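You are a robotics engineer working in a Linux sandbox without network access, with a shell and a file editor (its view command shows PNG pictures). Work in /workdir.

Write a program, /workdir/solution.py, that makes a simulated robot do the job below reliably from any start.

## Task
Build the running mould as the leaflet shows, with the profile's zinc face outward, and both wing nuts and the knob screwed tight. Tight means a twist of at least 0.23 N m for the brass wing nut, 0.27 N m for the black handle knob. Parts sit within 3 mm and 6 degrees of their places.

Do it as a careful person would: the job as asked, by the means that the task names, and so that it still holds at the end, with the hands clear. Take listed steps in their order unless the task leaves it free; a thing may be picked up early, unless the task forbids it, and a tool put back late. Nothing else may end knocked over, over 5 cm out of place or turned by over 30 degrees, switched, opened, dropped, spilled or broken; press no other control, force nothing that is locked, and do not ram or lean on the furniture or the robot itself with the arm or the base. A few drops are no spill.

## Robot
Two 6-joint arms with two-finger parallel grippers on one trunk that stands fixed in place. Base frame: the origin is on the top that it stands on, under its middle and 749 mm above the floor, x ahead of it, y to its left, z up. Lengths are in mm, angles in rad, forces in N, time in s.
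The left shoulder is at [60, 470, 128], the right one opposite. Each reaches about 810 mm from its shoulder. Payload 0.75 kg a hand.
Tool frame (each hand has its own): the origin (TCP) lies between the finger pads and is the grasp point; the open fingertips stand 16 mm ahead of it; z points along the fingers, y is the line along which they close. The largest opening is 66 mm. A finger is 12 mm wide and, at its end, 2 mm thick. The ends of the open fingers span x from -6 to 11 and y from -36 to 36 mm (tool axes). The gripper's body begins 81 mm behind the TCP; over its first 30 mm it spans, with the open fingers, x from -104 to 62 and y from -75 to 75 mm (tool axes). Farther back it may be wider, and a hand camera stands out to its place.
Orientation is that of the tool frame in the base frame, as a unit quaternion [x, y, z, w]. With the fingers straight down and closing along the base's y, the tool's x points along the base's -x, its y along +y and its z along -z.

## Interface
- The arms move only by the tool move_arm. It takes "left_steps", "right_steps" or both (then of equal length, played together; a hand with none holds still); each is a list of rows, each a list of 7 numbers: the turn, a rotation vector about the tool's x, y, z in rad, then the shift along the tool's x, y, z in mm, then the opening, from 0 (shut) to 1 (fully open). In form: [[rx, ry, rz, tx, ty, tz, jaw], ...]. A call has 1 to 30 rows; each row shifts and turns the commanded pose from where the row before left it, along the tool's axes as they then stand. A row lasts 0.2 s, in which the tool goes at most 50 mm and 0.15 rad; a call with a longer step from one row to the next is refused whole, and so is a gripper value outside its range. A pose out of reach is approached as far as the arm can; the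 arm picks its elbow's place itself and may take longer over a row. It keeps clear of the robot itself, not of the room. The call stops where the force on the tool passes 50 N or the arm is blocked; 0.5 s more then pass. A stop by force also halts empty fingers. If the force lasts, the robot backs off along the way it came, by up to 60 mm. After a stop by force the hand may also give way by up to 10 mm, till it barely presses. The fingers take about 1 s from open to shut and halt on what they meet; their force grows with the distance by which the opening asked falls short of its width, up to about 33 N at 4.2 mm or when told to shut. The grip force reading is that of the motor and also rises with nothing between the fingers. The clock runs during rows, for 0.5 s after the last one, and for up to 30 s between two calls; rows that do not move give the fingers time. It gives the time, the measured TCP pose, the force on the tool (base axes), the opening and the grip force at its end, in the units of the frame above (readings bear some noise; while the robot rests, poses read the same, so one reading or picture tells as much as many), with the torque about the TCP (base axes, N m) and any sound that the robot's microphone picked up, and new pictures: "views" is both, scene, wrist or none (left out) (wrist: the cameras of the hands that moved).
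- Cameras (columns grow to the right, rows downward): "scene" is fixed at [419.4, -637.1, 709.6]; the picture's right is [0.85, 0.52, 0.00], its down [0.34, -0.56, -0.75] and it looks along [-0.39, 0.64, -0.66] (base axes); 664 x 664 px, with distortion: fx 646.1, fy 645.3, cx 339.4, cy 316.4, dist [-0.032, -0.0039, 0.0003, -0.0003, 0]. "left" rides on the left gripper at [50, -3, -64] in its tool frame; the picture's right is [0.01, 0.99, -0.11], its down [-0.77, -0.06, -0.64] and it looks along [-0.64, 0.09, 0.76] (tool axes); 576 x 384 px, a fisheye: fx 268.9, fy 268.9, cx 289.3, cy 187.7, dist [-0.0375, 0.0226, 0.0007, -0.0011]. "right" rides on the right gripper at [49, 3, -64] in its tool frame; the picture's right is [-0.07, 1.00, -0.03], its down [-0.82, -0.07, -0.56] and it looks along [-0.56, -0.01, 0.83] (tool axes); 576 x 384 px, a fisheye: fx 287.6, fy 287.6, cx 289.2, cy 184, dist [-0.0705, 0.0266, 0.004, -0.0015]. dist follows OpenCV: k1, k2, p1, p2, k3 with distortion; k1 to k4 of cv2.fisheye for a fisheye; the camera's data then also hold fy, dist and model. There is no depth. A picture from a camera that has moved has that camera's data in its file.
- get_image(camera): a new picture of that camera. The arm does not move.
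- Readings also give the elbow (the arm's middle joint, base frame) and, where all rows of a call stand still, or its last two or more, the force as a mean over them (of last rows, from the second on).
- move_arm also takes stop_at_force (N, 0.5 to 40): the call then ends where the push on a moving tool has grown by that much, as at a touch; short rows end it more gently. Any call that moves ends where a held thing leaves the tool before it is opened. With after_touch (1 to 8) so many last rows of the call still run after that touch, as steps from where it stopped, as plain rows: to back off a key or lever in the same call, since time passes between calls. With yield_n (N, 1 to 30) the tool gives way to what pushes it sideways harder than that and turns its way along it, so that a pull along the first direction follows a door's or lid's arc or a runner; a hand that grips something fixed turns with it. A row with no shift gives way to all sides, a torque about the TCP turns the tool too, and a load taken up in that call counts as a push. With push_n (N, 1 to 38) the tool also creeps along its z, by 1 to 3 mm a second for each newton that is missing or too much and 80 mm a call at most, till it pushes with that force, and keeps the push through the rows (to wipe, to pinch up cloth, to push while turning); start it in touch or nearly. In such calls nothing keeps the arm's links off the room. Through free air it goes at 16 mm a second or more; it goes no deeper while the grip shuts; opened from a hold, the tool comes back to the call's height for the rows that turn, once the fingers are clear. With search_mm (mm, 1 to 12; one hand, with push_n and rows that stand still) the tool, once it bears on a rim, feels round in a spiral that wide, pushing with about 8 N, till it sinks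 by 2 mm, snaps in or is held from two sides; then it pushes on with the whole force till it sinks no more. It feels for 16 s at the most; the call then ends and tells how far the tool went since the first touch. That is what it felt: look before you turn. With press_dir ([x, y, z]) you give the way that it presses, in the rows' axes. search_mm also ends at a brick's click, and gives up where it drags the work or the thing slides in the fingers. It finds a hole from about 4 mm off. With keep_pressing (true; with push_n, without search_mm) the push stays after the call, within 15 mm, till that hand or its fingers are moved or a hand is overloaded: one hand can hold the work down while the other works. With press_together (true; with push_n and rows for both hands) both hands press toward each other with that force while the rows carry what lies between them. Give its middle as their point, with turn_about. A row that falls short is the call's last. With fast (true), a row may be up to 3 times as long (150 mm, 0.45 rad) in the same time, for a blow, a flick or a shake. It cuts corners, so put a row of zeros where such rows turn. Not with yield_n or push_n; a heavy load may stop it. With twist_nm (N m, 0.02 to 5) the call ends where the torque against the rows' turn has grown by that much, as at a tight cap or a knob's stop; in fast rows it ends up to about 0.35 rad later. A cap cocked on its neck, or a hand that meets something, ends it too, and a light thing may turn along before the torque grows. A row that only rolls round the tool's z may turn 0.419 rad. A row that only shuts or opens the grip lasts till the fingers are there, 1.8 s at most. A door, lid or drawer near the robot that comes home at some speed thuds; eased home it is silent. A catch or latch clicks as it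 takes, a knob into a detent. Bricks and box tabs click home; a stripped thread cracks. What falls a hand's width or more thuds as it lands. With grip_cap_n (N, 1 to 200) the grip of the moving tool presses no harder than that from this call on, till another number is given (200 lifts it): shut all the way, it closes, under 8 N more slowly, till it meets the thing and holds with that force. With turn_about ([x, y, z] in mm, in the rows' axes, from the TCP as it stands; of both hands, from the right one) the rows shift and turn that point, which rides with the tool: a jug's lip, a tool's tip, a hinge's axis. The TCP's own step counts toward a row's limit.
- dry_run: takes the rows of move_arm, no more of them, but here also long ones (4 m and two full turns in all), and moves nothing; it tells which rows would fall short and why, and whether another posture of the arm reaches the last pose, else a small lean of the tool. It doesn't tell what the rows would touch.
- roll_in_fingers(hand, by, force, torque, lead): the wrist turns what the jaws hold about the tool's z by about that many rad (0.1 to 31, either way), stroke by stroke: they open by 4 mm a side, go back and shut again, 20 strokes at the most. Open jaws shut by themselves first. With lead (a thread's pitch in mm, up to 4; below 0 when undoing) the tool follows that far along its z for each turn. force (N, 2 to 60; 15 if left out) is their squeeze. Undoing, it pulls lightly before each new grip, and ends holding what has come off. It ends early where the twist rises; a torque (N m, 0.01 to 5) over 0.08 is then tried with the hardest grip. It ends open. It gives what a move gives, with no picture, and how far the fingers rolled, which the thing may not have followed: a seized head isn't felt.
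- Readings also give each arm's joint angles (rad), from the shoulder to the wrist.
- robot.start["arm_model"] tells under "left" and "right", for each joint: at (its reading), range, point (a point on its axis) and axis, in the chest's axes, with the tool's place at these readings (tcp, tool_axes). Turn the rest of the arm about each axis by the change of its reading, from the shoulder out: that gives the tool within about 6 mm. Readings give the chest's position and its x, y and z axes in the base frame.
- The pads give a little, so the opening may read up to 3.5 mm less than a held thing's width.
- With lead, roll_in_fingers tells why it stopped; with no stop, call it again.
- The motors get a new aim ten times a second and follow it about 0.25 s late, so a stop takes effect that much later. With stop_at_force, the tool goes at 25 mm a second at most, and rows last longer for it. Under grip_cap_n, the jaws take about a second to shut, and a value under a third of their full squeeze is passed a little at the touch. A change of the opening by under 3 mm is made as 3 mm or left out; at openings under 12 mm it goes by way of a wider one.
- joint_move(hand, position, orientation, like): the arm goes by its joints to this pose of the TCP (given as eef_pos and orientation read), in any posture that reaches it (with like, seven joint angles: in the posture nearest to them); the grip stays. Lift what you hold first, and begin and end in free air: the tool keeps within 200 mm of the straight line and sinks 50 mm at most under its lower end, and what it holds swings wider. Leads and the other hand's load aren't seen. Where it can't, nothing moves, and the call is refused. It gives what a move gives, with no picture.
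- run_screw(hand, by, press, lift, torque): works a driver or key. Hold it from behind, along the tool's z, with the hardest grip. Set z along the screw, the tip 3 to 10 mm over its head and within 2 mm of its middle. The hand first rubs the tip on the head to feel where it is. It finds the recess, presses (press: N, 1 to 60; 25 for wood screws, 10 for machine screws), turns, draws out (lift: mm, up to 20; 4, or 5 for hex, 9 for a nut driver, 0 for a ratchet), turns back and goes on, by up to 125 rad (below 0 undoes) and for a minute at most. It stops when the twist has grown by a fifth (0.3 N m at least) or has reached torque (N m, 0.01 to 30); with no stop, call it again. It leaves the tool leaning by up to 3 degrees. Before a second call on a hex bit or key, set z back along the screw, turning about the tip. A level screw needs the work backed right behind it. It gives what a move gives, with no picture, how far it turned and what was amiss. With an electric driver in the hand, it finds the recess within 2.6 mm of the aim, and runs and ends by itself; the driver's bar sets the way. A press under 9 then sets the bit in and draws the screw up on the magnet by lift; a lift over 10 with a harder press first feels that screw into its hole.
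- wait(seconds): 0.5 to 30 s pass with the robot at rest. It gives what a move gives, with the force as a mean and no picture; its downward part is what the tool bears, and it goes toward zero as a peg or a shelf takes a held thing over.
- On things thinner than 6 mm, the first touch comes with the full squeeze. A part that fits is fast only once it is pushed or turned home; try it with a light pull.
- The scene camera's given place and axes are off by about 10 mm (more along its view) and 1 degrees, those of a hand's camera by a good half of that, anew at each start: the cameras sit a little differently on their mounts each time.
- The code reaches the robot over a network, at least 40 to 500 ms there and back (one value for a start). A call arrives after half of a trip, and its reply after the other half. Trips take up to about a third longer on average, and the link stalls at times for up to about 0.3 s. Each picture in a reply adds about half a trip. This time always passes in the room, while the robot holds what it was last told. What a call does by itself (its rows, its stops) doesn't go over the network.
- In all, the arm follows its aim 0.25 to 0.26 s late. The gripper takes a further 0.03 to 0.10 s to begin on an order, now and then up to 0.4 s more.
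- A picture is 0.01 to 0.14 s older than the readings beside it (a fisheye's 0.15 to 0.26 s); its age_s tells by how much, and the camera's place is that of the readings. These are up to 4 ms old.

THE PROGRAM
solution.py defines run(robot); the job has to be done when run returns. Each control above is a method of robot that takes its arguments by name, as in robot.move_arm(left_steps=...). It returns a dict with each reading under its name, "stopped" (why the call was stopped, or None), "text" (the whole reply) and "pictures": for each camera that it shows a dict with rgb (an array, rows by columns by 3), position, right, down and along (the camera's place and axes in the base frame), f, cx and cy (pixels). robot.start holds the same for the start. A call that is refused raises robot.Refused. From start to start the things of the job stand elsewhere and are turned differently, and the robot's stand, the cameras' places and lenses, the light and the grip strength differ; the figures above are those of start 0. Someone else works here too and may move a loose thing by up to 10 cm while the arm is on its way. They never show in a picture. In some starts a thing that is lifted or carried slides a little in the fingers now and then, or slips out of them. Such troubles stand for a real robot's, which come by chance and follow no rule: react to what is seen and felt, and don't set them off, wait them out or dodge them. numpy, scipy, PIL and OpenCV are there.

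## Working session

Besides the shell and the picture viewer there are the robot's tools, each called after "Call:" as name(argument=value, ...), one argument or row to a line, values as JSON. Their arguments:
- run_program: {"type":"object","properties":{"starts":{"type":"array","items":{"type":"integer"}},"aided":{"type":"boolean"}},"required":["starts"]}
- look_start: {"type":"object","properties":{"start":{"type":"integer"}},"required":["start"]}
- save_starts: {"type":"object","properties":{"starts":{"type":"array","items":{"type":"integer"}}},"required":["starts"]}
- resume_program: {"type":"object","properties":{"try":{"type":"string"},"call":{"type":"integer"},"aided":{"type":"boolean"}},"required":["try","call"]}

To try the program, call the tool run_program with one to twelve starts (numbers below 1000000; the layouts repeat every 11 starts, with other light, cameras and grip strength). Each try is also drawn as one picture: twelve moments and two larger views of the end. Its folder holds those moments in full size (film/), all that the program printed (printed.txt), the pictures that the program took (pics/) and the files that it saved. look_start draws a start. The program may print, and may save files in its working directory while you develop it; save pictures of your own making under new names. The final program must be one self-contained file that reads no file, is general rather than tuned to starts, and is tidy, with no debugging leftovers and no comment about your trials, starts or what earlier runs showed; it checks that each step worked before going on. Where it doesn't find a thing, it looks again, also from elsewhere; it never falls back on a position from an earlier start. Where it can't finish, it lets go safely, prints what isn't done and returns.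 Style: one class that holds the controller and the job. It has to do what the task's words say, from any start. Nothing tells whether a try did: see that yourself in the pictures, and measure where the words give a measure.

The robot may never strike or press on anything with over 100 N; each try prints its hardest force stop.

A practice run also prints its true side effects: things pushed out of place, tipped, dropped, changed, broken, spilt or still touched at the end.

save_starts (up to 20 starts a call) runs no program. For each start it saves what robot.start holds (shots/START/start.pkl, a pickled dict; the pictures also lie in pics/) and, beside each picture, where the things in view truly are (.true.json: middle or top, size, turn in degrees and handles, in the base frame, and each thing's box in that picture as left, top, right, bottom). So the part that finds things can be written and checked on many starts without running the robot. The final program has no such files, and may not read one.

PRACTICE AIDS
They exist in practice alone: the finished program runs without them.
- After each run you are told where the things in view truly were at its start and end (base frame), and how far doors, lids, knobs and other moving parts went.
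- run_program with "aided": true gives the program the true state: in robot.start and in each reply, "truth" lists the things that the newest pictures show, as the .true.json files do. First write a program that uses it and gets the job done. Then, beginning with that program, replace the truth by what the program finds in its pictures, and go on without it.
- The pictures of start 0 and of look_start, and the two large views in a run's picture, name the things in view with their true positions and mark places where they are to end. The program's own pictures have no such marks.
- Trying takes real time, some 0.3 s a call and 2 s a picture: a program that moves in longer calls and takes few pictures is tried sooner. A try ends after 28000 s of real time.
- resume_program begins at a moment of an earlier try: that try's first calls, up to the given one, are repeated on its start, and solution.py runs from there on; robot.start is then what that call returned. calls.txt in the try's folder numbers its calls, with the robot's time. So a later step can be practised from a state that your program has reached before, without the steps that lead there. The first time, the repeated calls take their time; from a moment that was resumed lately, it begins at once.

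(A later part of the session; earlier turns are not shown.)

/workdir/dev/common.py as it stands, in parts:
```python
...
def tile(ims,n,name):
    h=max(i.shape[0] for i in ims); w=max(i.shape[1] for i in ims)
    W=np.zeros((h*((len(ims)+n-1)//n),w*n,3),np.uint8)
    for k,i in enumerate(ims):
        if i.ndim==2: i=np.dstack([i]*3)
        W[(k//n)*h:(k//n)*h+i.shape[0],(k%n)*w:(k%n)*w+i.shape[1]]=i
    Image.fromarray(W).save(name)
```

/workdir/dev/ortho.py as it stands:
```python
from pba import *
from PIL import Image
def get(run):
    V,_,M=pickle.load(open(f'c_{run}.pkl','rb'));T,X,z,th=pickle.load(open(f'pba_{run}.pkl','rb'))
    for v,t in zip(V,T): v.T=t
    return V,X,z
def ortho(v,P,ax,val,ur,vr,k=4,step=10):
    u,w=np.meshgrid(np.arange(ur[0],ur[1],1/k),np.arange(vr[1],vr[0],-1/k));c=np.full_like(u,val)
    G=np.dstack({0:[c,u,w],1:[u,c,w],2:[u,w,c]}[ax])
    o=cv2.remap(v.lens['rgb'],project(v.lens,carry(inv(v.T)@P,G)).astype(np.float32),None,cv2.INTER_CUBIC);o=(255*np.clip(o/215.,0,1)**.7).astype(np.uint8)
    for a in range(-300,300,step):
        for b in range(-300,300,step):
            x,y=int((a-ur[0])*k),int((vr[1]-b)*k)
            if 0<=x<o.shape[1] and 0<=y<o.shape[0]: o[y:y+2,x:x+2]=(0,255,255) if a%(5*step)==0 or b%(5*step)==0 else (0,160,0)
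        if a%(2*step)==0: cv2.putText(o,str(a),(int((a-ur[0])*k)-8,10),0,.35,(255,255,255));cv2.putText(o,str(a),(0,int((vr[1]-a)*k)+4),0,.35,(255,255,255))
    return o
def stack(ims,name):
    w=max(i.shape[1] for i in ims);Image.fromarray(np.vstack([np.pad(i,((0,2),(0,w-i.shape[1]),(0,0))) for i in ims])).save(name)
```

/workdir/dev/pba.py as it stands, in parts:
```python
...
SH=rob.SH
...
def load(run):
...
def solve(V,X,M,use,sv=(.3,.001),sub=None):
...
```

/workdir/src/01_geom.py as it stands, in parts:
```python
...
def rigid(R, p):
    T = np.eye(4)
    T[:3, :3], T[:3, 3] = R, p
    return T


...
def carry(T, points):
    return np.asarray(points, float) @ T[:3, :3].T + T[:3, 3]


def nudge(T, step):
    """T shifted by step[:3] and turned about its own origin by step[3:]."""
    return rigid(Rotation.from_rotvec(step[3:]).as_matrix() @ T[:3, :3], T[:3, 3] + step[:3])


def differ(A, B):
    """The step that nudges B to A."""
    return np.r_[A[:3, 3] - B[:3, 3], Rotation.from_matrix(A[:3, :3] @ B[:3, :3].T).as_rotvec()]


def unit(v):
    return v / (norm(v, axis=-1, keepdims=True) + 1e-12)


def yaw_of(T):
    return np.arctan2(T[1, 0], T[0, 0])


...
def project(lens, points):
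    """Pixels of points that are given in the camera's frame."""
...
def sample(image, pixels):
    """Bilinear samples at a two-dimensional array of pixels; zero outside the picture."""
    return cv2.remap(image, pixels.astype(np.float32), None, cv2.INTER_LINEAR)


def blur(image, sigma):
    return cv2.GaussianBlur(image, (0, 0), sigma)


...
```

View /workdir/dev/a.png

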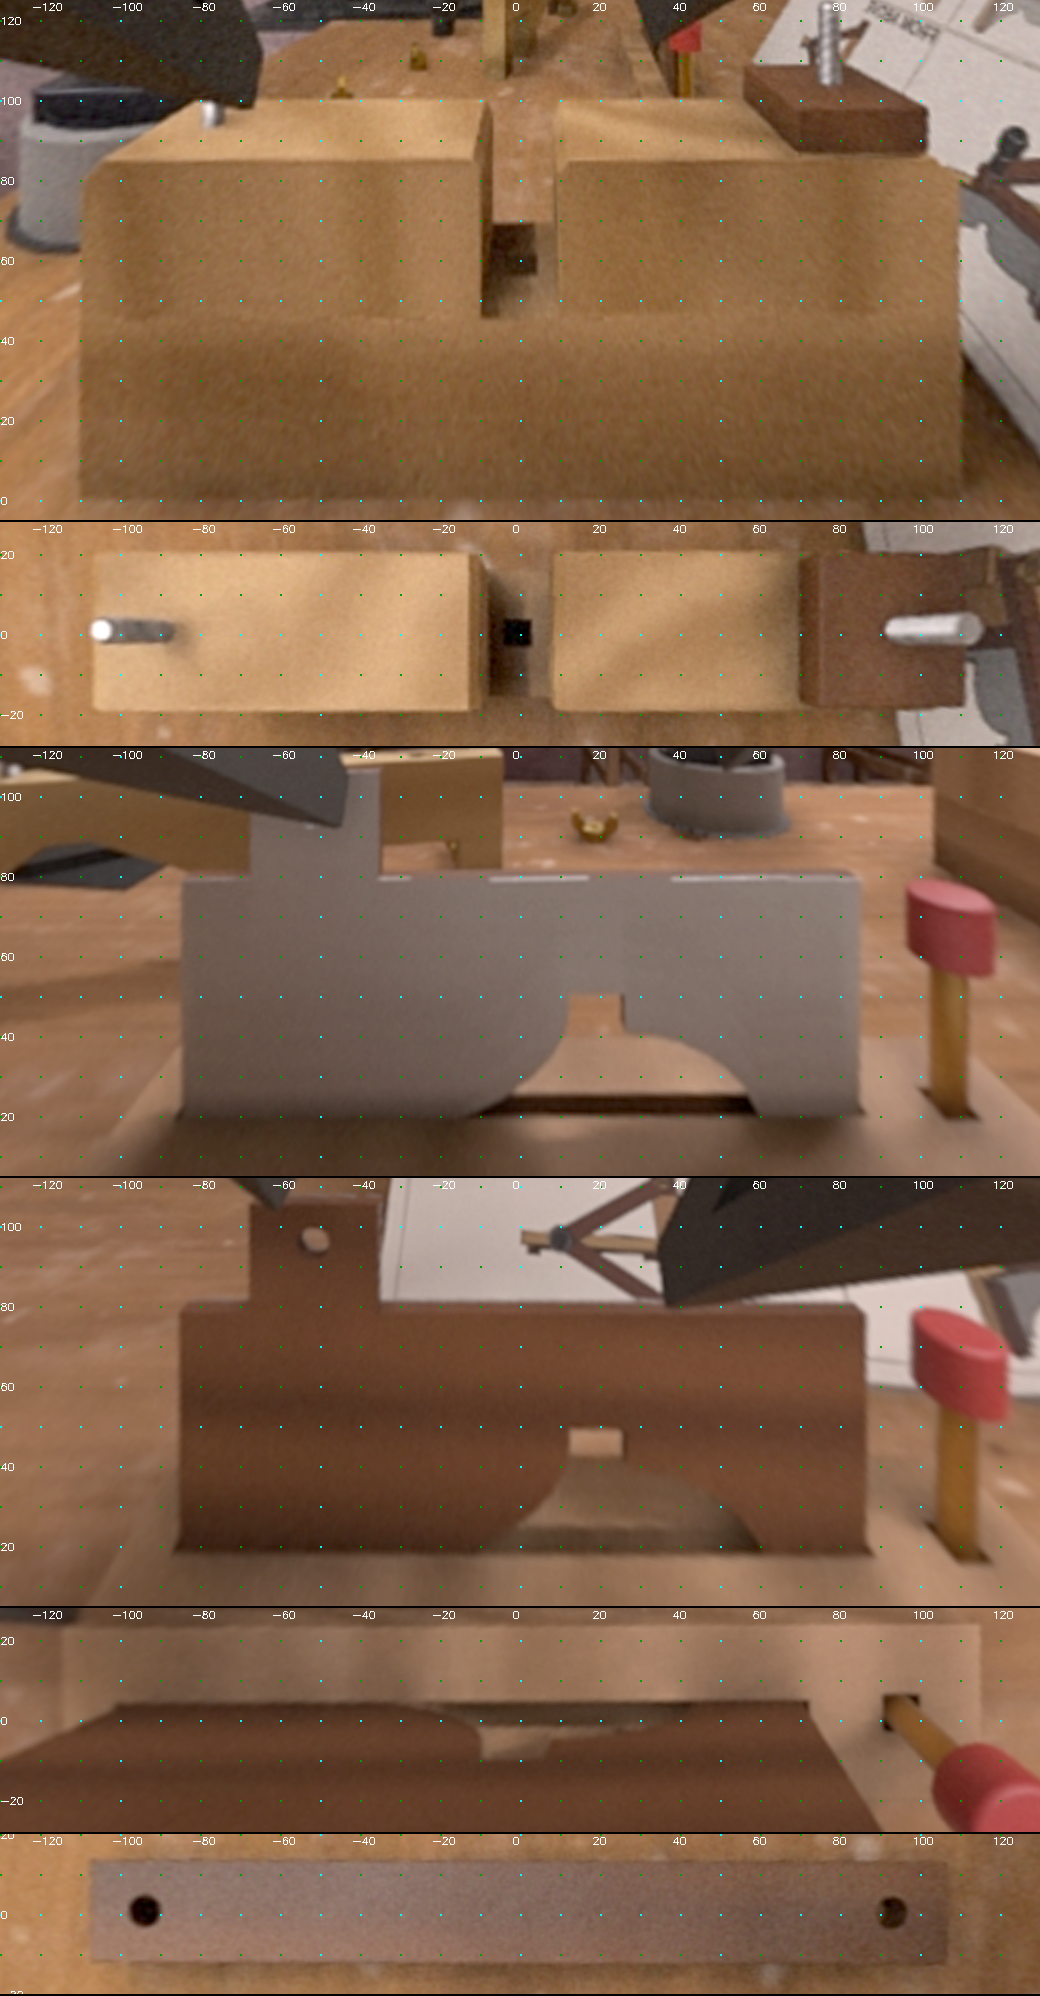

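View /workdir/dev/b.png

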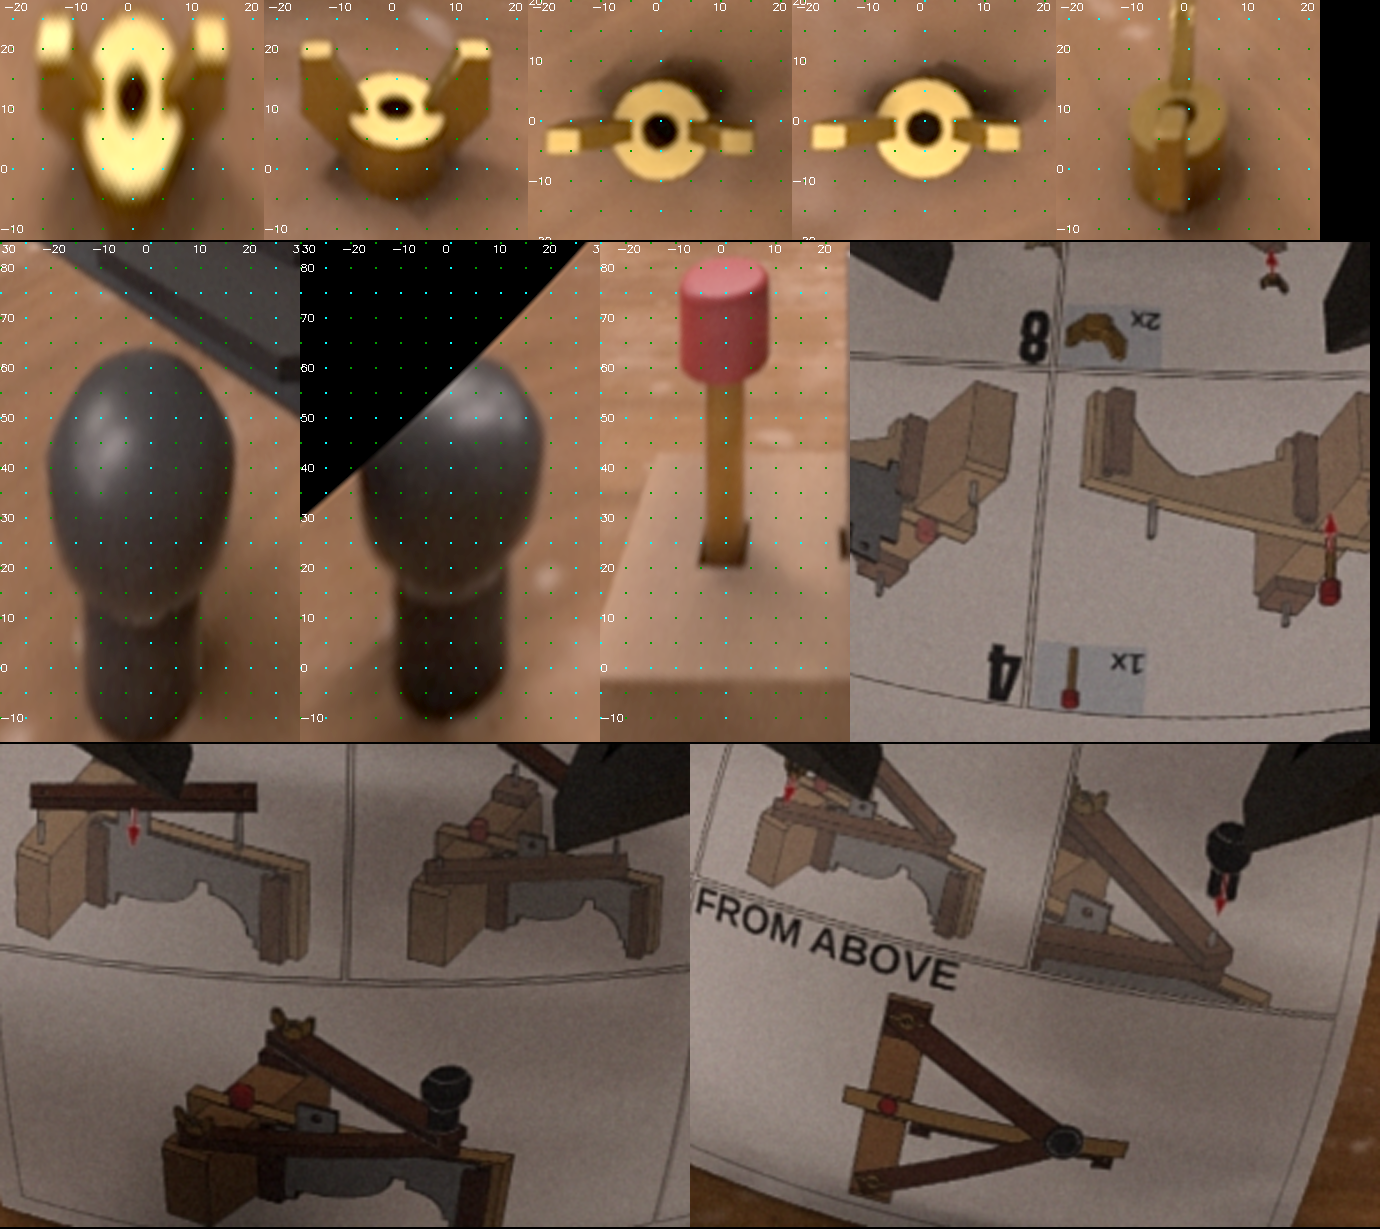

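```bash
cd /workdir/dev
python3 -c "
from ortho import *
rows=[];r2=[]
for run in ['004_start10','004_start2']:
  V,X,z=get(run)
  for h in SH:
    m=np.median([v.lens['rgb'] for v in V if v.hand==h],0);m=np.clip(m*1.6,0,255).astype(np.uint8)
    v=Record(lens={**[v for v in V if v.hand==h][0].lens,'rgb':m},T=X[h])
    rows.append(np.hstack([ortho(v,np.eye(4),1,s*33,(-16,20),(-20,24),5,5) for s in (1,-1)]))
    if h=='left': r2+=[ortho(v,np.eye(4),1,33,(-35,35),(-80,24),4,10),ortho(v,rigid(rot(1,-.27),(8,0,0)),0,0,(20,110),(-80,24),4,10)]
stack([np.hstack(rows),np.hstack(r2)],'a.png')
"
```

```text
(no output)
```

View /workdir/dev/a.png

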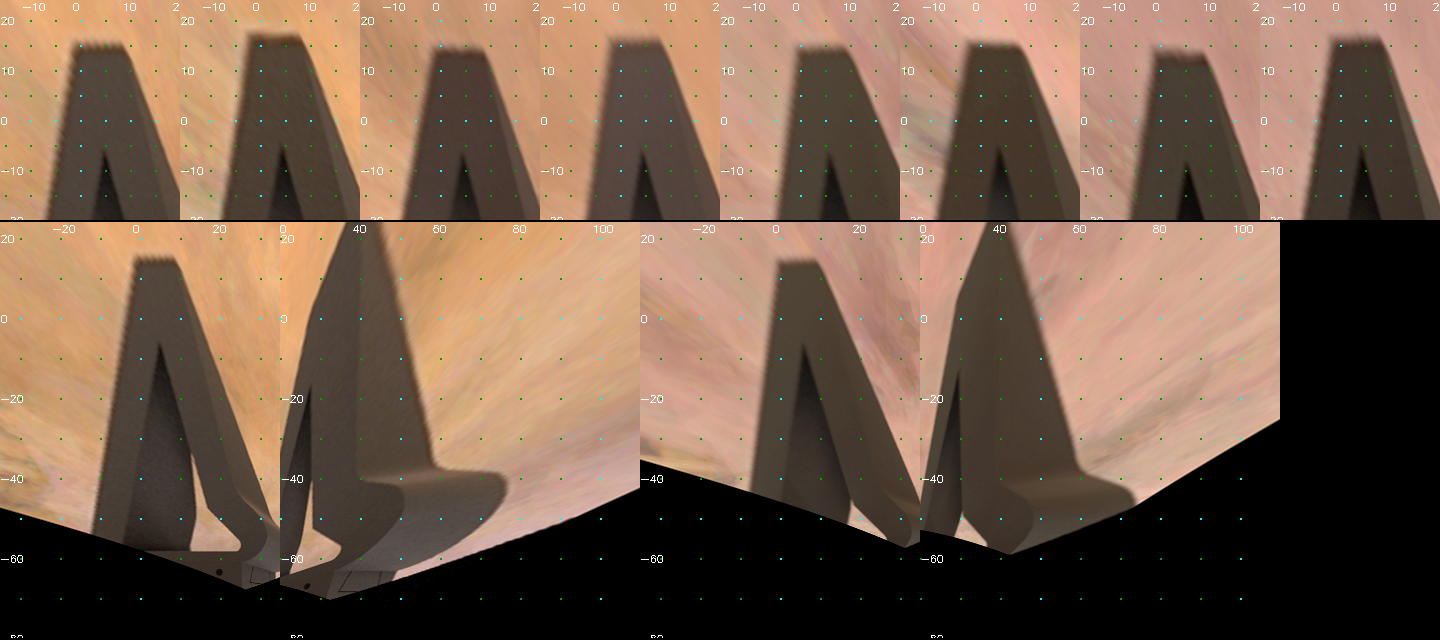

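```bash
cd /workdir
cat > src/02_shapes.py <<'EOF'
# ---------------------------------------------------------------- shapes


def box(xs, ys, zs):
    return np.array(list(product(xs, ys, zs)), float)


def prism(outline, half):
    """An outline in x and z, drawn out along y."""
    return np.array([(x, y, z) for x, z in outline for y in (-half, half)], float)


def turned(profile, x=0.0, y=0.0):
    """A profile of (radius, z), turned about an upright axis."""
    angles = np.arange(24) * np.pi / 12
    return np.array([(x + r * np.cos(a), y + r * np.sin(a), z) for r, z in profile for a in angles])


def stud(x, y, foot, top):
    return turned([(3, foot), (3, top - 1.5), (2, top)], x, y)


def shape(pieces, holes=(), spacing=3.0):
    """A solid made of convex pieces, with sample points along its edges and its holes' rims."""
    hulls = [ConvexHull(piece) for piece in pieces]
    planes = [np.unique(hull.equations.round(4), axis=0) for hull in hulls]
    rows = []
    for hull in hulls:
        for face, k in product(range(len(hull.simplices)), range(3)):
            other = hull.neighbors[face, k]
            one, two = hull.equations[face, :3], hull.equations[other, :3]
            if face < other and one @ two < 0.9995:
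                a, b = hull.points[np.delete(hull.simplices[face], k)]
                count = max(1, round(norm(b - a) / spacing))
                rows += [(a + (b - a) * (i + 0.5) / count, unit(b - a), one, two) for i in range(count)]
    rows = np.array(rows)
    rounded = (rows[:, 2] * rows[:, 3]).sum(1) > 0.9
    angles = (np.arange(24)[:, None, None] + 0.5) * np.pi / 12
    probes = rows[:, 0] + 0.2 * (np.cos(angles) * rows[:, 2] + np.sin(angles) * np.cross(rows[:, 1], rows[:, 2]))
    buried = np.any([(probes @ p[:, :3].T + p[:, 3] < 0).all(2) for p in planes], 0).sum(0)
    real = (buried < 24) & (rounded | (buried != 12))
    rows, rounded = list(rows[real]), list(rounded[real])
    for centre, radius, normal in holes:
        side = np.roll(normal, 1)
        for a in angles.ravel():
            spoke = np.cos(a) * side + np.sin(a) * np.cross(normal, side)
            rows.append((centre + radius * spoke, np.cross(normal, spoke), normal, normal))
            rounded.append(False)
    rows, corners = np.array(rows, float), np.vstack(pieces)
    return Record(planes=planes, points=rows[:, 0], tangents=rows[:, 1], normals=rows[:, 2:],
                  rounded=np.array(rounded), low=corners.min(0), high=corners.max(0), pieces=pieces)


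def blocked(solid, points, eye, margin):
    """Which lines of sight from the points to the eye pass through the solid (all in its frame)."""
    ray = eye - points + 1e-9
    a, b = (solid.low - margin - points) / ray, (solid.high + margin - points) / ray
    near = np.flatnonzero(np.minimum(a, b).max(1).clip(0) < np.maximum(a, b).min(1).clip(None, 1))
    hit = np.zeros(len(points), bool)
    for planes in solid.planes if len(near) else ():
        start = points[near] @ planes[:, :3].T + planes[:, 3] - margin
        rate = ray[near] @ planes[:, :3].T + 1e-12
        cross = -start / rate
        hit[near] |= np.where(rate < 0, cross, 0).max(1).clip(0) < np.where(rate > 0, cross, 1).min(1).clip(None, 1)
    return hit


TOP, LAP, BRACE = 85.0, 46.0, 12.0    # top of slipper and stock, floor of their joint, a brace's thickness
STUD_X, STUD_Y, HOLES = 165.0, 88.0, 93.5
UP = np.array([0.0, 0.0, 1.0])


def slipper_shape():
    half = prism([(9.8, LAP), (110, LAP), (110, TOP - 6), (104, TOP), (12.3, TOP), (9.8, TOP - 3)], 20)[:, (1, 0, 2)]
    return shape([box((-20, 20), (-110, 110), (0, LAP)), half, half * (1, -1, 1),
                  box((-18, 18), (72, 104), (TOP, TOP + BRACE)),
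                  stud(0, -STUD_Y, TOP, 107.5), stud(0, STUD_Y, TOP + BRACE, 119.5)])


def stock_shape():
    spans = [(-41.5, 0, -21, 0), (-21, LAP, 21, LAP), (21, 0, 48, 0), (48, 22, 131, 60), (131, 60, 149, 59),
             (149, 59, 174, 39), (174, 39, 187, 10), (187, 10, 194, 0.1), (194, 0, 226.5, 0)]
    board = [prism([(a, u), (b, v), (b, TOP), (a, TOP)], 9) for a, u, b, v in spans]
    lips = [np.vstack([box(xs, (-23, -16), (0, 74)), box(xs, (-23, -18.5), (79,))]) for xs in ((23, 42), (194, 213))]
    spacers = [box(xs, (-16, -9), (0, 79)) for xs in ((23, 31), (205, 213))]
    return shape(board + lips + spacers + [stud(STUD_X, 0, TOP, 120.5)], [((0, 0, TOP), 4.2, UP)])


def plate_shape():
    spans = [(-85.5, 0, -75, 0), (-75, 12, -20, 19), (-20, 19, -3, 25), (-3, 25, 11.5, 42), (11.5, 50, 26, 50),
             (26, 42, 44, 37), (44, 37, 59, 23), (59, 23, 70, 4), (70, 0, 85.5, 0)]
    sheet = [prism([(a, u), (b, v), (b, 80), (a, 80)], 2.5) for a, u, b, v in spans]
    solid = shape(sheet + [box((-68, -36), (-2.5, 2.5), (80, 106))],
                  [((-52, 2.5 * side, 97), 3.5, np.array([0.0, side, 0.0])) for side in (-1, 1)])
    return solid


def nut_shape():
    wing = prism([(5, 1), (8, 1), (16, 10), (16, 19), (11.5, 19), (5, 10)], 2)
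    return shape([turned([(8, 0), (8, 10)]), wing, wing * (-1, 1, 1)], [((0, 0, 10), 2.9, UP)], 1.2)


def knob_shape():
    ball = [(19 * np.sin(a), 36 + 19 * np.cos(a)) for a in (np.arange(12) + 0.5) * np.pi / 12]
    return shape([turned(ball), turned([(11, 0), (11, 22)])], spacing=2.0)


def finger_shape(side):
    blade = [(x, y, 15.5) for x in (-2, 9) for y in (0, 2.5)]
    blade += [(-10.5, 0, -42), (25.5, 0, -42), (-10.5, 21, -42), (23, 21, -42)]
    knuckle = blade[4:] + [(-13, 0, -75), (31, 0, -55), (-13, 32, -75), (24, 32, -46), (27, 32, -62), (-13, 32, -46)]
    return shape([np.array(piece, float) * (1, side, 1) for piece in (blade, knuckle)])


SHAPES = {
    "slipper": slipper_shape(),
    "stock": stock_shape(),
    "plate": plate_shape(),
    "pin": shape([turned([(2.2, 0), (3.75, 4), (3.75, 58)]), turned([(9, 58), (9, 74)])], spacing=2.0),
    "brace": shape([box((-107.5, 107.5), (-13, 13), (0, BRACE))], [((x, 0, BRACE), 4, UP) for x in (-HOLES, HOLES)]),
    "nut": nut_shape(),
    "knob": knob_shape(),
    "block": shape([box((-115, 115), (-22, 22), (0, 24))]),
}
FINGERS = {side: finger_shape(side) for side in (-1, 1)}


EOF
cat > src/03_edges.py <<'EOF'
# ---------------------------------------------------------------- edges in pictures


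def outline(view, solid, pose, scale, screens):
    """The solid's edge points that a view shows: their places, pixels and normals in the picture.

    screens lists (solid, pose, scale, margin) of all that may hide them."""
    eye = view.T[:3, 3]
    facing = (solid.normals * (carry(inv(pose), eye) / scale - solid.points)[:, None]).sum(2) > 0
    index = np.flatnonzero(np.where(solid.rounded, facing[:, 0] != facing[:, 1], facing.any(1)))
    to_camera = inv(view.T) @ pose
    pixels = project(view.lens, carry(to_camera, scale * solid.points[index]))
    along = project(view.lens, carry(to_camera, scale * solid.points[index] + 0.1 * solid.tangents[index])) - pixels
    points = carry(pose, scale * solid.points[index])
    length = 10 * norm(along, axis=1) * norm(points - eye, axis=1) / view.lens["f"]
    seen = (sample(view.mask, pixels[None])[0] > 0) & (length > 0.25)
    for screen, place, size, margin in [(solid, pose, scale, -0.05), *screens]:
        back = inv(place)
        seen[seen] = ~blocked(screen, carry(back, points[seen]) / size, carry(back, eye) / size, margin)
    return Record(index=index[seen], points=points[seen], pixels=pixels[seen],
                  across=unit(along[seen])[:, ::-1] * (1, -1), length=length[seen].clip(0, 1))


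def edge_profile(view, pixels, across, offsets):
    """Strength of the colour step across each edge point, at offsets along its normal."""
    spots = pixels[:, None] + offsets[None, :, None] * across[:, None]
    along = (across[:, ::-1] * (1, -1))[:, None]
    step = 0
    for shift in (-1.5, 0, 1.5):
        step += sum(sample(view.slope[k], spots + shift * along) * across[:, k, None, None] for k in (0, 1))
    return norm(step, axis=2) / 3


def nearest_edges(view, pixels, across, reach):
    """Offset (pixels) of the likeliest edge within reach of each point, and how distinct it is (0 to 1)."""
    offsets = np.arange(-np.ceil(reach) - 0.5, np.ceil(reach) + 0.6, 0.5)
    profile = edge_profile(view, pixels, across, offsets)
    left, middle, right = profile[:, :-2], profile[:, 1:-1], profile[:, 2:]
    distinct = middle**2 / (middle**2 + view.grain**2) * ((middle > left) & (middle >= right))
    best = (distinct * middle**0.3 * np.exp(-(offsets[1:-1] / reach)**2)).argmax(1)
    left, middle, right, distinct = (a[np.arange(len(best)), best] for a in (left, middle, right, distinct))
    peak = 0.25 * (right - left) / np.maximum(2 * middle - left - right, 1e-9)
    return offsets[best + 1] + peak.clip(-0.25, 0.25), distinct


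def pixel_rates(view, edges):
    """Pixels by which each edge point moves along its normal for a shift of 1 mm along x, y and z."""
    local = carry(inv(view.T), edges.points)
    return np.stack([((project(view.lens, local + 0.1 * axis) - edges.pixels) * edges.across).sum(1) * 10
                     for axis in view.T[:3, :3]], 1)


def prepare(view):
    """Adds the colour slopes of its picture to a view, and the slope that mere grain gives."""
    tone = blur(np.log(view.lens["rgb"].astype(np.float32) + 20), 0.8)
    view.slope = [cv2.Scharr(tone, -1, 1 - k, k) / 32 for k in (0, 1)]
    strength = norm(np.dstack(view.slope), axis=2)[view.mask > 0]
    view.grain = 1.5 * np.median(strength) + 0.004
    view.slope = [slope * (cv2.dilate(view.mask, np.ones((3, 3))) > 0)[..., None] for slope in view.slope]


def finger_poses(tool, gap):
    return [(solid, tool @ at(y=side * gap / 2)) for side, solid in FINGERS.items()]


def open_field(lens, mount=None, gap=0.0):
    """Mask of the pixels that show neither the dark rim of the lens nor the hand's own fingers."""
    rgb = lens["rgb"]
    mask = np.ones(rgb.shape[:2], np.uint8)
    if mount is not None:
        rows, columns = np.indices(mask.shape)
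        radius = np.hypot(columns - lens["cx"], rows - lens["cy"]).astype(int)
        lit = np.bincount(radius.ravel(), blur(rgb, 1).max(2).ravel() > 16) / np.bincount(radius.ravel()).clip(1)
        mask[radius > np.flatnonzero(lit > 0.3).max() - 4] = 0
        for solid, pose in finger_poses(inv(mount), gap):
            for piece in solid.pieces:
                mix = np.linspace(0, 1, 9)[:, None, None, None]
                points = carry(pose, (mix * piece[:, None] + (1 - mix) * piece).reshape(-1, 3))
                points = points[points[:, 2] > 0.25 * norm(points, axis=1)]
                if len(points):
                    cv2.fillConvexPoly(mask, cv2.convexHull(project(lens, points).round().astype(np.int32)), 0)
    return cv2.erode(mask, np.ones((7, 7)), borderValue=0)


EOF
cat > dev/dims.py <<'EOF'
import sys,pickle,time,re
from PIL import Image
exec(''.join(open(f'/workdir/src/{n}.py').read() for n in ['00_head','01_geom','02_shapes','03_edges']))
np.set_printoptions(precision=2, suppress=True, linewidth=200)
from ortho import get,ortho,stack
from common import tile
TR={'004_start10':dict(slipper=(190,134,-88),stock=(210,-280,-71),plate=(299,-130,96),pin=(287,-21,0),brace=(75,245,11),brace2=(234,351,15),nut=(106,-183,-116),nut2=(67,-98,-103),knob=(113,-295,0),block=(298,-115,96)),
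'004_start2':dict(slipper=(142,180,-88),stock=(241,-266,-127),plate=(138,-150,86),pin=(146,-40,0),brace=(167,275,-5),brace2=(198,329,-11),nut=(53,-82,-100),nut2=(-18,-173,-55),knob=(9,-292,0),block=(139,-135,86))}
def setup(run):
    V,X,z=get(run);V=V[1:]
    for v in V: v.mask=open_field(v.lens,X[v.hand],66);prepare(v)
    B={n:at(x,y,z+4*(n in('plate','pin')),np.radians(a))@(at(-92.5,7) if n=='stock' else at()) for n,(x,y,a) in TR[run].items()}
    return V,X,z,B
sh=lambda n:SHAPES[n.rstrip('2')]
def rows(V,B,n,s,reach,maxd=330):
    out=[]
    for v in V:
        c=carry(B[n],(sh(n).low+sh(n).high)/2)
        if norm(v.T[:3,3]-c)>maxd: continue
        e=outline(v,sh(n),B[n],s,[(sh(m),B[m],s,.3) for m in B if m!=n])
        if len(e.index)<10: continue
        e.r,e.w=nearest_edges(v,e.pixels,e.across,reach);e.J=pixel_rates(v,e);e.v=v;out.append(e)
    return out
def fit1(V,B,n,s,reaches=(7,5,4,3,2,2,2)):
    for reach in reaches:
        E=rows(V,B,n,s,reach);P=np.vstack([e.points for e in E])-B[n][:3,3];J=np.vstack([e.J for e in E]);r=np.concatenate([e.r for e in E]);w=np.concatenate([e.w*e.length for e in E])/(1+(r/reach*3)**2)
        J=np.c_[J,np.cross(P,J)];fr=[0,1,2,5] if n not in('plate','pin') else [0,1,2,3,4,5]
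        x=np.zeros(6);x[fr]=np.linalg.solve((J[:,fr].T*w)@J[:,fr]+np.diag([0,0,0,1e3,1e3,1e3])[np.ix_(fr,fr)],(J[:,fr].T*w)@r);B[n]=nudge(B[n],x)
    return E,r,w
def draw(v,B,s,k=2):
    im=cv2.resize((255*(v.lens['rgb']/255)**.7*(.6+.4*v.mask[...,None])).astype(np.uint8),None,fx=k,fy=k,interpolation=cv2.INTER_CUBIC)
    for n in B:
        e=outline(v,sh(n),B[n],s,[(sh(m),B[m],s,.3) for m in B if m!=n])
        for p in ((e.pixels+.5)*k-.5).round().astype(int): im[p[1],p[0]]=(0,255,255)
    return im
if __name__=='__main__':
  for run,s in [('004_start2',1.005),('004_start10',1.)]:
    V,X,z,B=setup(run)
    for n in B:
        t=time.time();E,r,w=fit1(V,B,n,s);print(n,len(E),B[n][:3,3]-[0,0,z],'%.2f'%np.degrees(yaw_of(B[n])),'res %.2f w %.2f'%(np.median(np.abs(r)),w.mean()),'%.1fs'%(time.time()-t))
    pickle.dump(B,open(f'B_{run}.pkl','wb'))
  tile([draw(V[i-1],B,s)[:600] for i in (34,75)],1,'a.png')
EOF
cd dev; python3 dims.py
```

```text
slipper 40 [142.43 179.46  -0.16] -88.47 res 0.50 w 0.45 0.9s
stock 36 [ 298.27 -198.57   -0.14] -127.62 res 0.73 w 0.34 1.2s
plate 43 [ 133.39 -149.89    3.82] 85.60 res 0.97 w 0.27 0.6s
pin 36 [143.88 -40.11   3.73] 3.53 res 0.48 w 0.45 0.4s
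brace 25 [169.15 273.97  -0.21] -5.73 res 0.42 w 0.57 0.3s
brace2 13 [200.63 327.45  -0.14] -11.75 res 0.58 w 0.48 0.2s
nut 14 [ 50.35 -81.2   -0.66] -97.30 res 0.66 w 0.41 0.2s
nut2 12 [ -18.66 -172.44    0.32] -59.19 res 1.60 w 0.19 0.2s
knob 14 [   4.4  -290.59    1.  ] -5.36 res 1.34 w 0.25 0.2s
block 31 [ 136.81 -135.24   -0.44] 86.32 res 0.89 w 0.31 0.4s
slipper 47 [188.1  134.67  -0.15] -87.99 res 0.49 w 0.43 1.1s
stock 38 [ 183.66 -190.94   -0.18] -70.65 res 0.54 w 0.42 1.0s
plate 36 [ 297.07 -129.76    2.94] 96.09 res 0.64 w 0.37 0.5s
pin 28 [285.71 -20.67   3.73] -0.59 res 0.58 w 0.43 0.3s
brace 23 [ 73.52 245.47   0.03] 10.85 res 0.34 w 0.61 0.3s
brace2 10 [232.35 351.18   0.07] 15.38 res 0.39 w 0.54 0.1s
nut 24 [ 103.49 -182.19   -0.79] -116.05 res 0.50 w 0.50 0.3s
nut2 23 [ 64.62 -97.61  -0.57] -103.30 res 0.51 w 0.48 0.3s
knob 23 [ 109.96 -294.44    2.15] -3.81 res 0.57 w 0.47 0.2s
block 32 [ 295.33 -114.74   -0.14] 96.30 res 0.38 w 0.50 0.4s
```

View /workdir/dev/a.png

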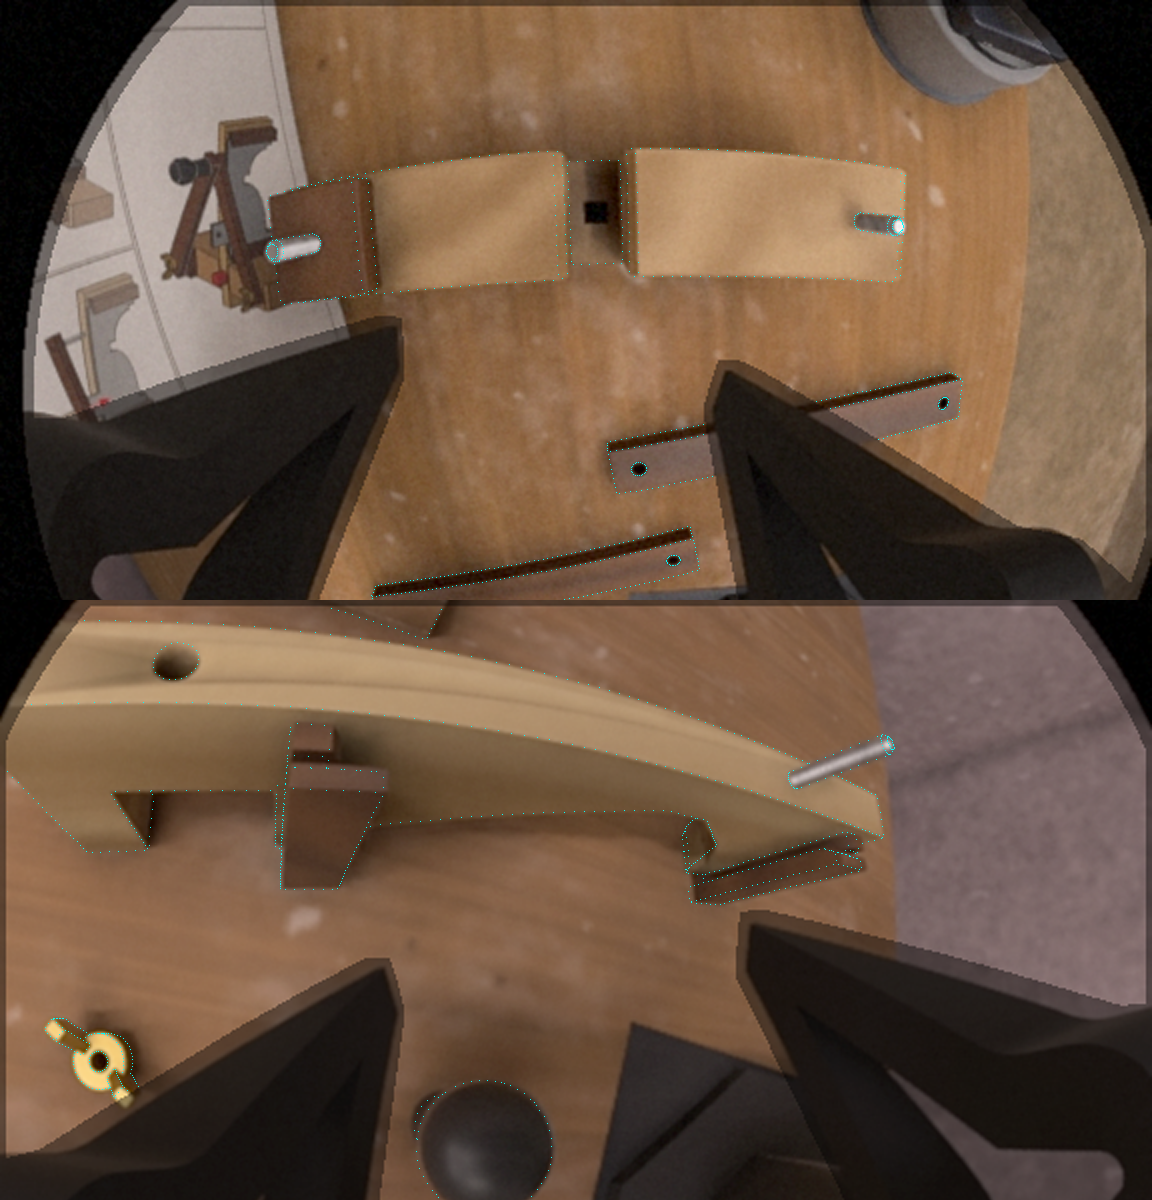

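```bash
cd /workdir; python3 - <<'EOF'
s=open('src/03_edges.py').read()
s=s.replace('''    tone = blur(np.log(view.lens["rgb"].astype(np.float32) + 20), 0.8)
    view.slope = [cv2.Scharr(tone, -1, 1 - k, k) / 32 for k in (0, 1)]
''','''    tone = blur(view.lens["rgb"].astype(np.float32), 0.8)
    light = blur(tone.mean(2), 12)[..., None] + 20
    view.slope = [cv2.Scharr(tone, -1, 1 - k, k) / (32 * light) for k in (0, 1)]
''')
open('src/03_edges.py','w').write(s)
EOF
cat > dev/dims2.py <<'EOF'
from dims import *
def joint(V,B,s,lens=False,its=(5,3,2,2,2)):
    names=list(B);T0=[v.T.copy() for v in V];ix={id(v):i for i,v in enumerate(V)};N=6*len(V)+6*len(B)+9;tot=np.zeros(8)
    for reach in its:
        H=np.zeros((N,N));g=np.zeros(N);R=[]
        for b,n in enumerate(names):
            for e in rows(V,B,n,s,reach,450):
                v=e.v;i=ix[id(v)];d=e.pixels-[v.lens['cx'],v.lens['cy']];da=(d*e.across).sum(1);o=N-9+4*(v.hand=='right')
                J=np.c_[-e.J,-np.cross(e.points-v.T[:3,3],e.J),e.J,np.cross(e.points-B[n][:3,3],e.J),e.across,da,da*(d*d).sum(1)/v.lens['f']**2,(e.J*(e.points-B[n][:3,3])).sum(1)]
                w=e.w*e.length/(1+(e.r/reach*3)**2);k=np.r_[6*i:6*i+6,6*len(V)+6*b:6*len(V)+6*b+6,o:o+4,N-1];H[np.ix_(k,k)]+=(J.T*w)@J;g[k]+=(J.T*w)@e.r;R.append(e.r[e.w>.7])
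        W=1/np.array([.3]*3+[.001]*3)**2*3
        for i,v in enumerate(V): k=np.r_[6*i:6*i+6];H[k,k]+=W;g[k]-=W*differ(v.T,T0[i])
        for b,n in enumerate(names): k=6*len(V)+6*b+np.r_[3:6];H[k,k]+=[1e3]*3 if n in('plate','pin') else [1e12,1e12,1e3]
        k=np.r_[N-9:N-1];H[k,k]+=1 if lens else 1e14
        x=np.linalg.solve(H,g);s*=1+x[-1];tot+=x[-9:-1]
        for i,v in enumerate(V):
            v.T=nudge(v.T,x[6*i:6*i+6]);l=x[N-9+4*(v.hand=='right'):][:4];L=v.lens;L['cx']+=l[0];L['cy']+=l[1];L['f']*=1+l[2];L['fy']*=1+l[2];L['dist']=L['dist']+[l[3],0,0,0]
        for b,n in enumerate(names): B[n]=nudge(B[n],x[6*len(V)+6*b:][:6])
    d=np.array([differ(v.T,t) for v,t in zip(V,T0)])
    print('s %.4f res %.3f'%(s,np.median(np.abs(np.concatenate(R)))),'lens',tot*[1,1,100,100,1,1,100,100],'dev',d[:,:3].std(0),np.degrees(d[:,3:].std(0)));return s
if __name__=='__main__':
  A={}
  for run,s in [('004_start2',1.005),('004_start10',1.)]:
    V,X,z,B=setup(run);B=pickle.load(open(f'B_{run}.pkl','rb'))
    s=joint(V,B,s,True);print({n:round(float(B[n][2,3]-z),2) for n in B})
    pickle.dump((B,s,[v.T for v in V]),open(f'J_{run}.pkl','wb'))
    for n in B:
        for e in rows(V,B,n,s,3,260): A.setdefault(n.rstrip('2'),[]).append(np.c_[e.index,e.J@B[n][:3,:3],e.r,e.w*e.length])
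  for n,a in A.items():
    a=np.vstack(a);S=SHAPES[n];i=a[:,0].astype(int);G={}
    for k in range(len(S.points)):
        p,t,(n1,n2)=S.points[k],S.tangents[k],S.normals[k]
        key=(tuple((p-t*(p@t)).round(1)+0),tuple(np.abs(t).round(2)),tuple((n1+n2).round(1)+0));G.setdefault(key,[]).append(k)
    out=[];C={}
    for key,ks in G.items():
        if S.rounded[ks[0]] or len(ks)<2:
            for k in ks:
                p=S.points[k];c=min([(0,0),(0,88),(0,-88),(165,0),(93.5,0),(-93.5,0)],key=lambda c:norm(p[:2]-c));r=norm(p[:2]-c)
                if r<20 and n not in('plate','knob'): C.setdefault((c,'side' if S.rounded[k] else round(p[2]),round(r)),[]).append(k)
            continue
        m=np.isin(i,ks);J,r,w0=a[m,1:4],a[m,4],a[m,5];x=np.zeros(3)
        for it in range(8): w=w0/(1+((r-J@x)/.8)**2);x=np.linalg.solve((J.T*w)@J+np.eye(3),(J.T*w)@r)
        if norm(x)>.4 and w.sum()>8: out.append(f"{S.points[ks].mean(0).round().astype(int).tolist()}{'xyz'[np.argmax(key[1])]}:{(x.round(1)+0).tolist()}".replace(' ',''))
    for (c,zz,rr),ks in C.items():
        m=np.isin(i,ks);J,r,w0=a[m,1:4],a[m,4],a[m,5];J=np.c_[J,(J[:,:2]*unit(S.points[i[m],:2]-c)).sum(1)];x=np.zeros(4)
        for it in range(8): w=w0/(1+((r-J@x)/.8)**2);x=np.linalg.solve((J.T*w)@J+np.eye(4),(J.T*w)@r)
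        if len(ks)>10: out.append(f"RING{c},z{zz},r{rr}:{(x.round(2)+0).tolist()}".replace(' ',''))
    print(n,' '.join(out))
EOF
cd dev; python3 dims.py | cut -c1-90 | awk '{print $1,$(NF-3)}' | xargs; time python3 dims2.py
```

```text
slipper 0.47 stock 0.70 plate 1.01 pin 0.43 brace 0.31 brace2 0.44 nut 0.57 nut2 1.53 knob 1.38 block 0.95 slipper 0.48 stock 0.49 plate 0.57 pin 0.50 brace 0.31 brace2 0.32 nut 0.39 nut2 0.43 knob 0.52 block 0.38
s 1.0051 res 0.383 lens [ 0.05  0.05 -0.06  0.05  0.02  0.05  0.11 -0.07] dev [0.12 0.1  0.08] [0.01 0.01 0.02]
{'slipper': -0.32, 'stock': 0.12, 'plate': 3.99, 'pin': 3.72, 'brace': -0.49, 'brace2': -0.51, 'nut': -0.86, 'nut2': -0.51, 'knob': 2.72, 'block': -0.15}
s 0.9988 res 0.333 lens [ 0.04  0.02 -0.06  0.03 -0.02 -0.02 -0.   -0.03] dev [0.1  0.13 0.1 ] [0.02 0.01 0.02]
{'slipper': -0.05, 'stock': 0.16, 'plate': 2.97, 'pin': 3.77, 'brace': -0.2, 'brace2': -0.18, 'nut': -0.54, 'nut2': -0.69, 'knob': 2.82, 'block': -0.2}
slipper [-20,0,0]y:[0.5,0.0,-0.7] [0,-110,0]x:[0.0,0.7,-0.8] [-20,-110,40]z:[-0.3,0.3,0.0] [20,0,46]y:[0.0,0.0,-0.9] [-20,0,46]y:[0.0,0.0,-0.6] [-20,10,64]z:[0.5,-0.2,0.0] [0,10,82]x:[0.0,-0.2,-0.5] [0,12,85]x:[0.0,-0.3,0.5] [0,-10,46]x:[0.0,0.1,-0.6] [-20,-10,64]z:[0.4,0.1,0.0] [20,-10,64]z:[-0.5,0.3,0.0] [0,-10,82]x:[0.0,-0.1,-1.2] [0,-12,85]x:[0.0,0.5,0.2] [0,-104,85]x:[0.0,0.0,0.5] [-18,88,85]y:[0.1,0.0,0.6] [0,72,85]x:[0.0,-1.4,0.6] [18,72,91]z:[0.0,-1.0,0.0] [-18,72,91]z:[-0.1,-0.9,0.0] [0,72,97]x:[0.0,-1.9,-0.5] RING(0,-88),z85,r3:[0.02,0.23,0.57,-0.31] RING(0,-88),zside,r3:[-0.01,0.11,0.4,-0.11] RING(0,-88),z106,r3:[-0.1,-0.18,0.47,-0.9] RING(0,-88),zside,r2:[-0.06,0.15,0.21,0.31] RING(0,-88),z108,r2:[-0.15,0.02,0.57,-0.21] RING(0,88),z97,r3:[-0.14,0.35,0.64,-0.22] RING(0,88),zside,r3:[0.02,0.18,0.57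,-0.19] RING(0,88),z118,r3:[0.02,0.34,0.18,0.01] RING(0,88),zside,r2:[0.0,0.16,0.14,0.21] RING(0,88),z120,r2:[0.0,-0.01,0.48,0.17]
stock [84,-9,0]x:[0.0,1.0,-0.6] [-21,0,0]y:[-0.4,0.0,-0.3] [89,9,0]x:[0.0,-0.1,0.6] [-42,0,85]y:[-0.8,0.0,-0.1] [0,-9,46]x:[0.0,0.3,-0.6] [0,9,46]x:[0.0,-0.1,-0.5] [21,-9,23]z:[-0.1,-0.8,0.0] [21,0,0]y:[0.5,0.0,0.8] [48,9,11]z:[0.2,-0.8,0.0] [89,-9,41]x:[0.6,0.3,-1.3] [89,9,41]x:[0.5,0.0,-1.2] [140,-9,60]x:[0.0,0.3,-0.6] [140,9,60]x:[0.0,-0.2,-0.5] [180,-9,24]z:[0.9,0.3,0.4] [187,0,10]y:[0.5,0.0,-0.3] [194,0,0]y:[-0.1,0.0,-0.4] [187,0,10]y:[0.5,0.0,-0.3] [226,-9,42]z:[1.1,0.0,0.0] [194,-5,0]y:[2.3,0.0,0.2] [226,0,85]y:[-0.5,0.0,-0.1] [226,9,42]z:[-0.8,0.0,0.0] [23,-16,0]y:[0.6,0.0,0.2] [118,-16,0]x:[0.0,1.0,0.0] [118,-23,0]x:[0.0,0.4,0.2] [118,-23,79]x:[0.0,0.0,0.7] [42,-16,37]z:[0.2,0.7,0.0] [118,-16,74]x:[0.0,0.5,0.3] [42,-21,79]y:[0.4,0.0,0.9] [42,-17,76]z:[0.6,0.5,0.2] [23,-17,79]y:[0.5,0.0,0.7] [23,-17,76]z:[0.7,0.8,0.4] [118,-18,79]x:[0.0,0.6,0.8] [213,-23,40]z:[2.5,0.1,0.0] [194,-23,40]z:[2.6,0.0,0.0] [194,-16,37]z:[2.2,0.9,0.0] [213,-17,79]y:[0.6,0.0,1.8] [194,-21,79]y:[1.3,0.0,1.5] [194,-17,76]z:[1.0,0.6,0.3] [31,-16,40]z:[0.3,1.0,0.0] [118,-16,79]x:[0.0,0.6,-0.8] [31,-9,40]z:[0.7,0.2,0.0] [31,-12,79]y:[0.0,0.0,1.0] [23,-9,40]z:[0.8,0.7,0.0] [118,-9,79]x:[0.0,0.3,0.7] [205,-16,40]z:[0.1,0.4,0.0] RING(165,0),z85,r3:[0.05,0.23,0.52,-0.1] RING(165,0),zside,r3:[-0.09,0.23,0.16,-0.18] RING(165,0),z119,r3:[0.06,0.14,0.39,-0.11] RING(165,0),zside,r2:[-0.3,-0.29,-0.1,-0.15] RING(165,0),z120,r2:[-0.14,-0.16,0.27,0.03] RING(0,0),z85,r4:[-0.36,-0.35,-0.36,-0.44]
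plate [-86,-2,40]z:[-0.3,0.5,0.0] [-12,2,22]x:[0.0,1.1,-0.1] [12,-2,46]z:[0.4,0.3,0.0] [4,-2,33]z:[0.9,0.3,-0.8] [4,2,33]z:[0.5,0.3,-0.4] [19,-2,50]x:[0.0,0.0,0.8] [35,2,40]x:[0.1,0.8,0.5] [26,2,46]z:[-0.4,0.4,0.0] [52,-2,30]x:[0.4,-0.5,0.4] [52,2,30]x:[0.7,0.7,0.7] [86,0,80]y:[0.3,0.0,-0.4] [-68,0,80]y:[-0.6,0.0,0.4] [-36,-2,93]z:[0.2,0.6,0.0] [-68,-2,93]z:[0.0,0.7,0.0] [-36,0,106]y:[0.2,0.0,0.6] [-68,2,93]z:[-0.8,-0.3,0.0] [-52,2,106]x:[0.0,0.3,1.1]
pin RING(0,0),z58,r4:[0.0,0.0,0.0,0.0] RING(0,0),zside,r4:[0.0,0.01,0.0,0.1] RING(0,0),zside,r3:[0.0,0.0,0.0,0.0] RING(0,0),z0,r2:[0.0,0.0,0.0,0.0] RING(0,0),z58,r9:[0.1,-0.09,0.2,-0.21] RING(0,0),zside,r9:[0.12,-0.15,0.0,-0.2] RING(0,0),z74,r9:[-0.08,-0.04,-0.28,-0.36]
brace [0,13,0]x:[0.0,0.1,0.8] [0,-13,0]x:[0.0,-0.1,0.5] [-108,13,6]z:[0.3,0.2,0.0] RING(-93.5,0),z12,r4:[-0.33,-0.07,-0.12,-0.41] RING(93.5,0),z12,r4:[0.04,0.0,-0.16,-0.23]
nut [5,6,0]x:[-0.2,-0.3,0.1] [6,5,0]y:[-0.3,-0.2,0.2] [8,-1,0]y:[0.2,0.0,0.4] [3,7,0]x:[-0.1,-0.4,0.2] [-1,8,0]x:[0.0,-0.4,0.2] [-1,8,10]x:[0.0,0.0,-0.5] [6,-5,0]y:[-0.4,0.3,0.0] [-7,3,0]y:[0.1,-0.1,0.4] [-5,6,0]x:[0.3,-0.4,0.0] [-3,7,0]x:[0.1,-0.3,0.3] [-5,6,10]x:[-0.1,0.1,-0.4] [-3,7,10]x:[0.0,0.1,-0.5] [-7,3,10]y:[-0.2,0.1,-0.4] [8,0,1]y:[0.5,0.0,-0.2] [16,0,10]y:[-0.5,0.0,-0.6] [16,-2,14]z:[-0.4,0.0,0.0] [0,-2,19]x:[0.0,0.1,0.6] [12,0,19]y:[-0.6,0.0,0.5] [0,2,19]x:[0.0,-0.4,0.2] [16,0,19]y:[-0.4,0.0,0.2] [-12,-2,6]z:[0.3,0.0,0.3] [-16,0,10]y:[0.3,0.0,-0.4] [-12,0,19]y:[0.6,0.0,0.6] [-16,0,19]y:[0.2,0.0,0.5] RING(0,0),zside,r8:[0.0,-0.05,0.0,-0.17] RING(0,0),z10,r3:[-0.05,0.02,-0.19,-0.14]
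knob 
block [0,22,0]x:[0.0,-0.5,-0.4] [115,-22,12]z:[-0.4,-0.2,0.0] [115,22,12]z:[-0.4,-0.3,0.0]
real	0m17.217s
user	0m16.954s
sys	0m0.656s
```

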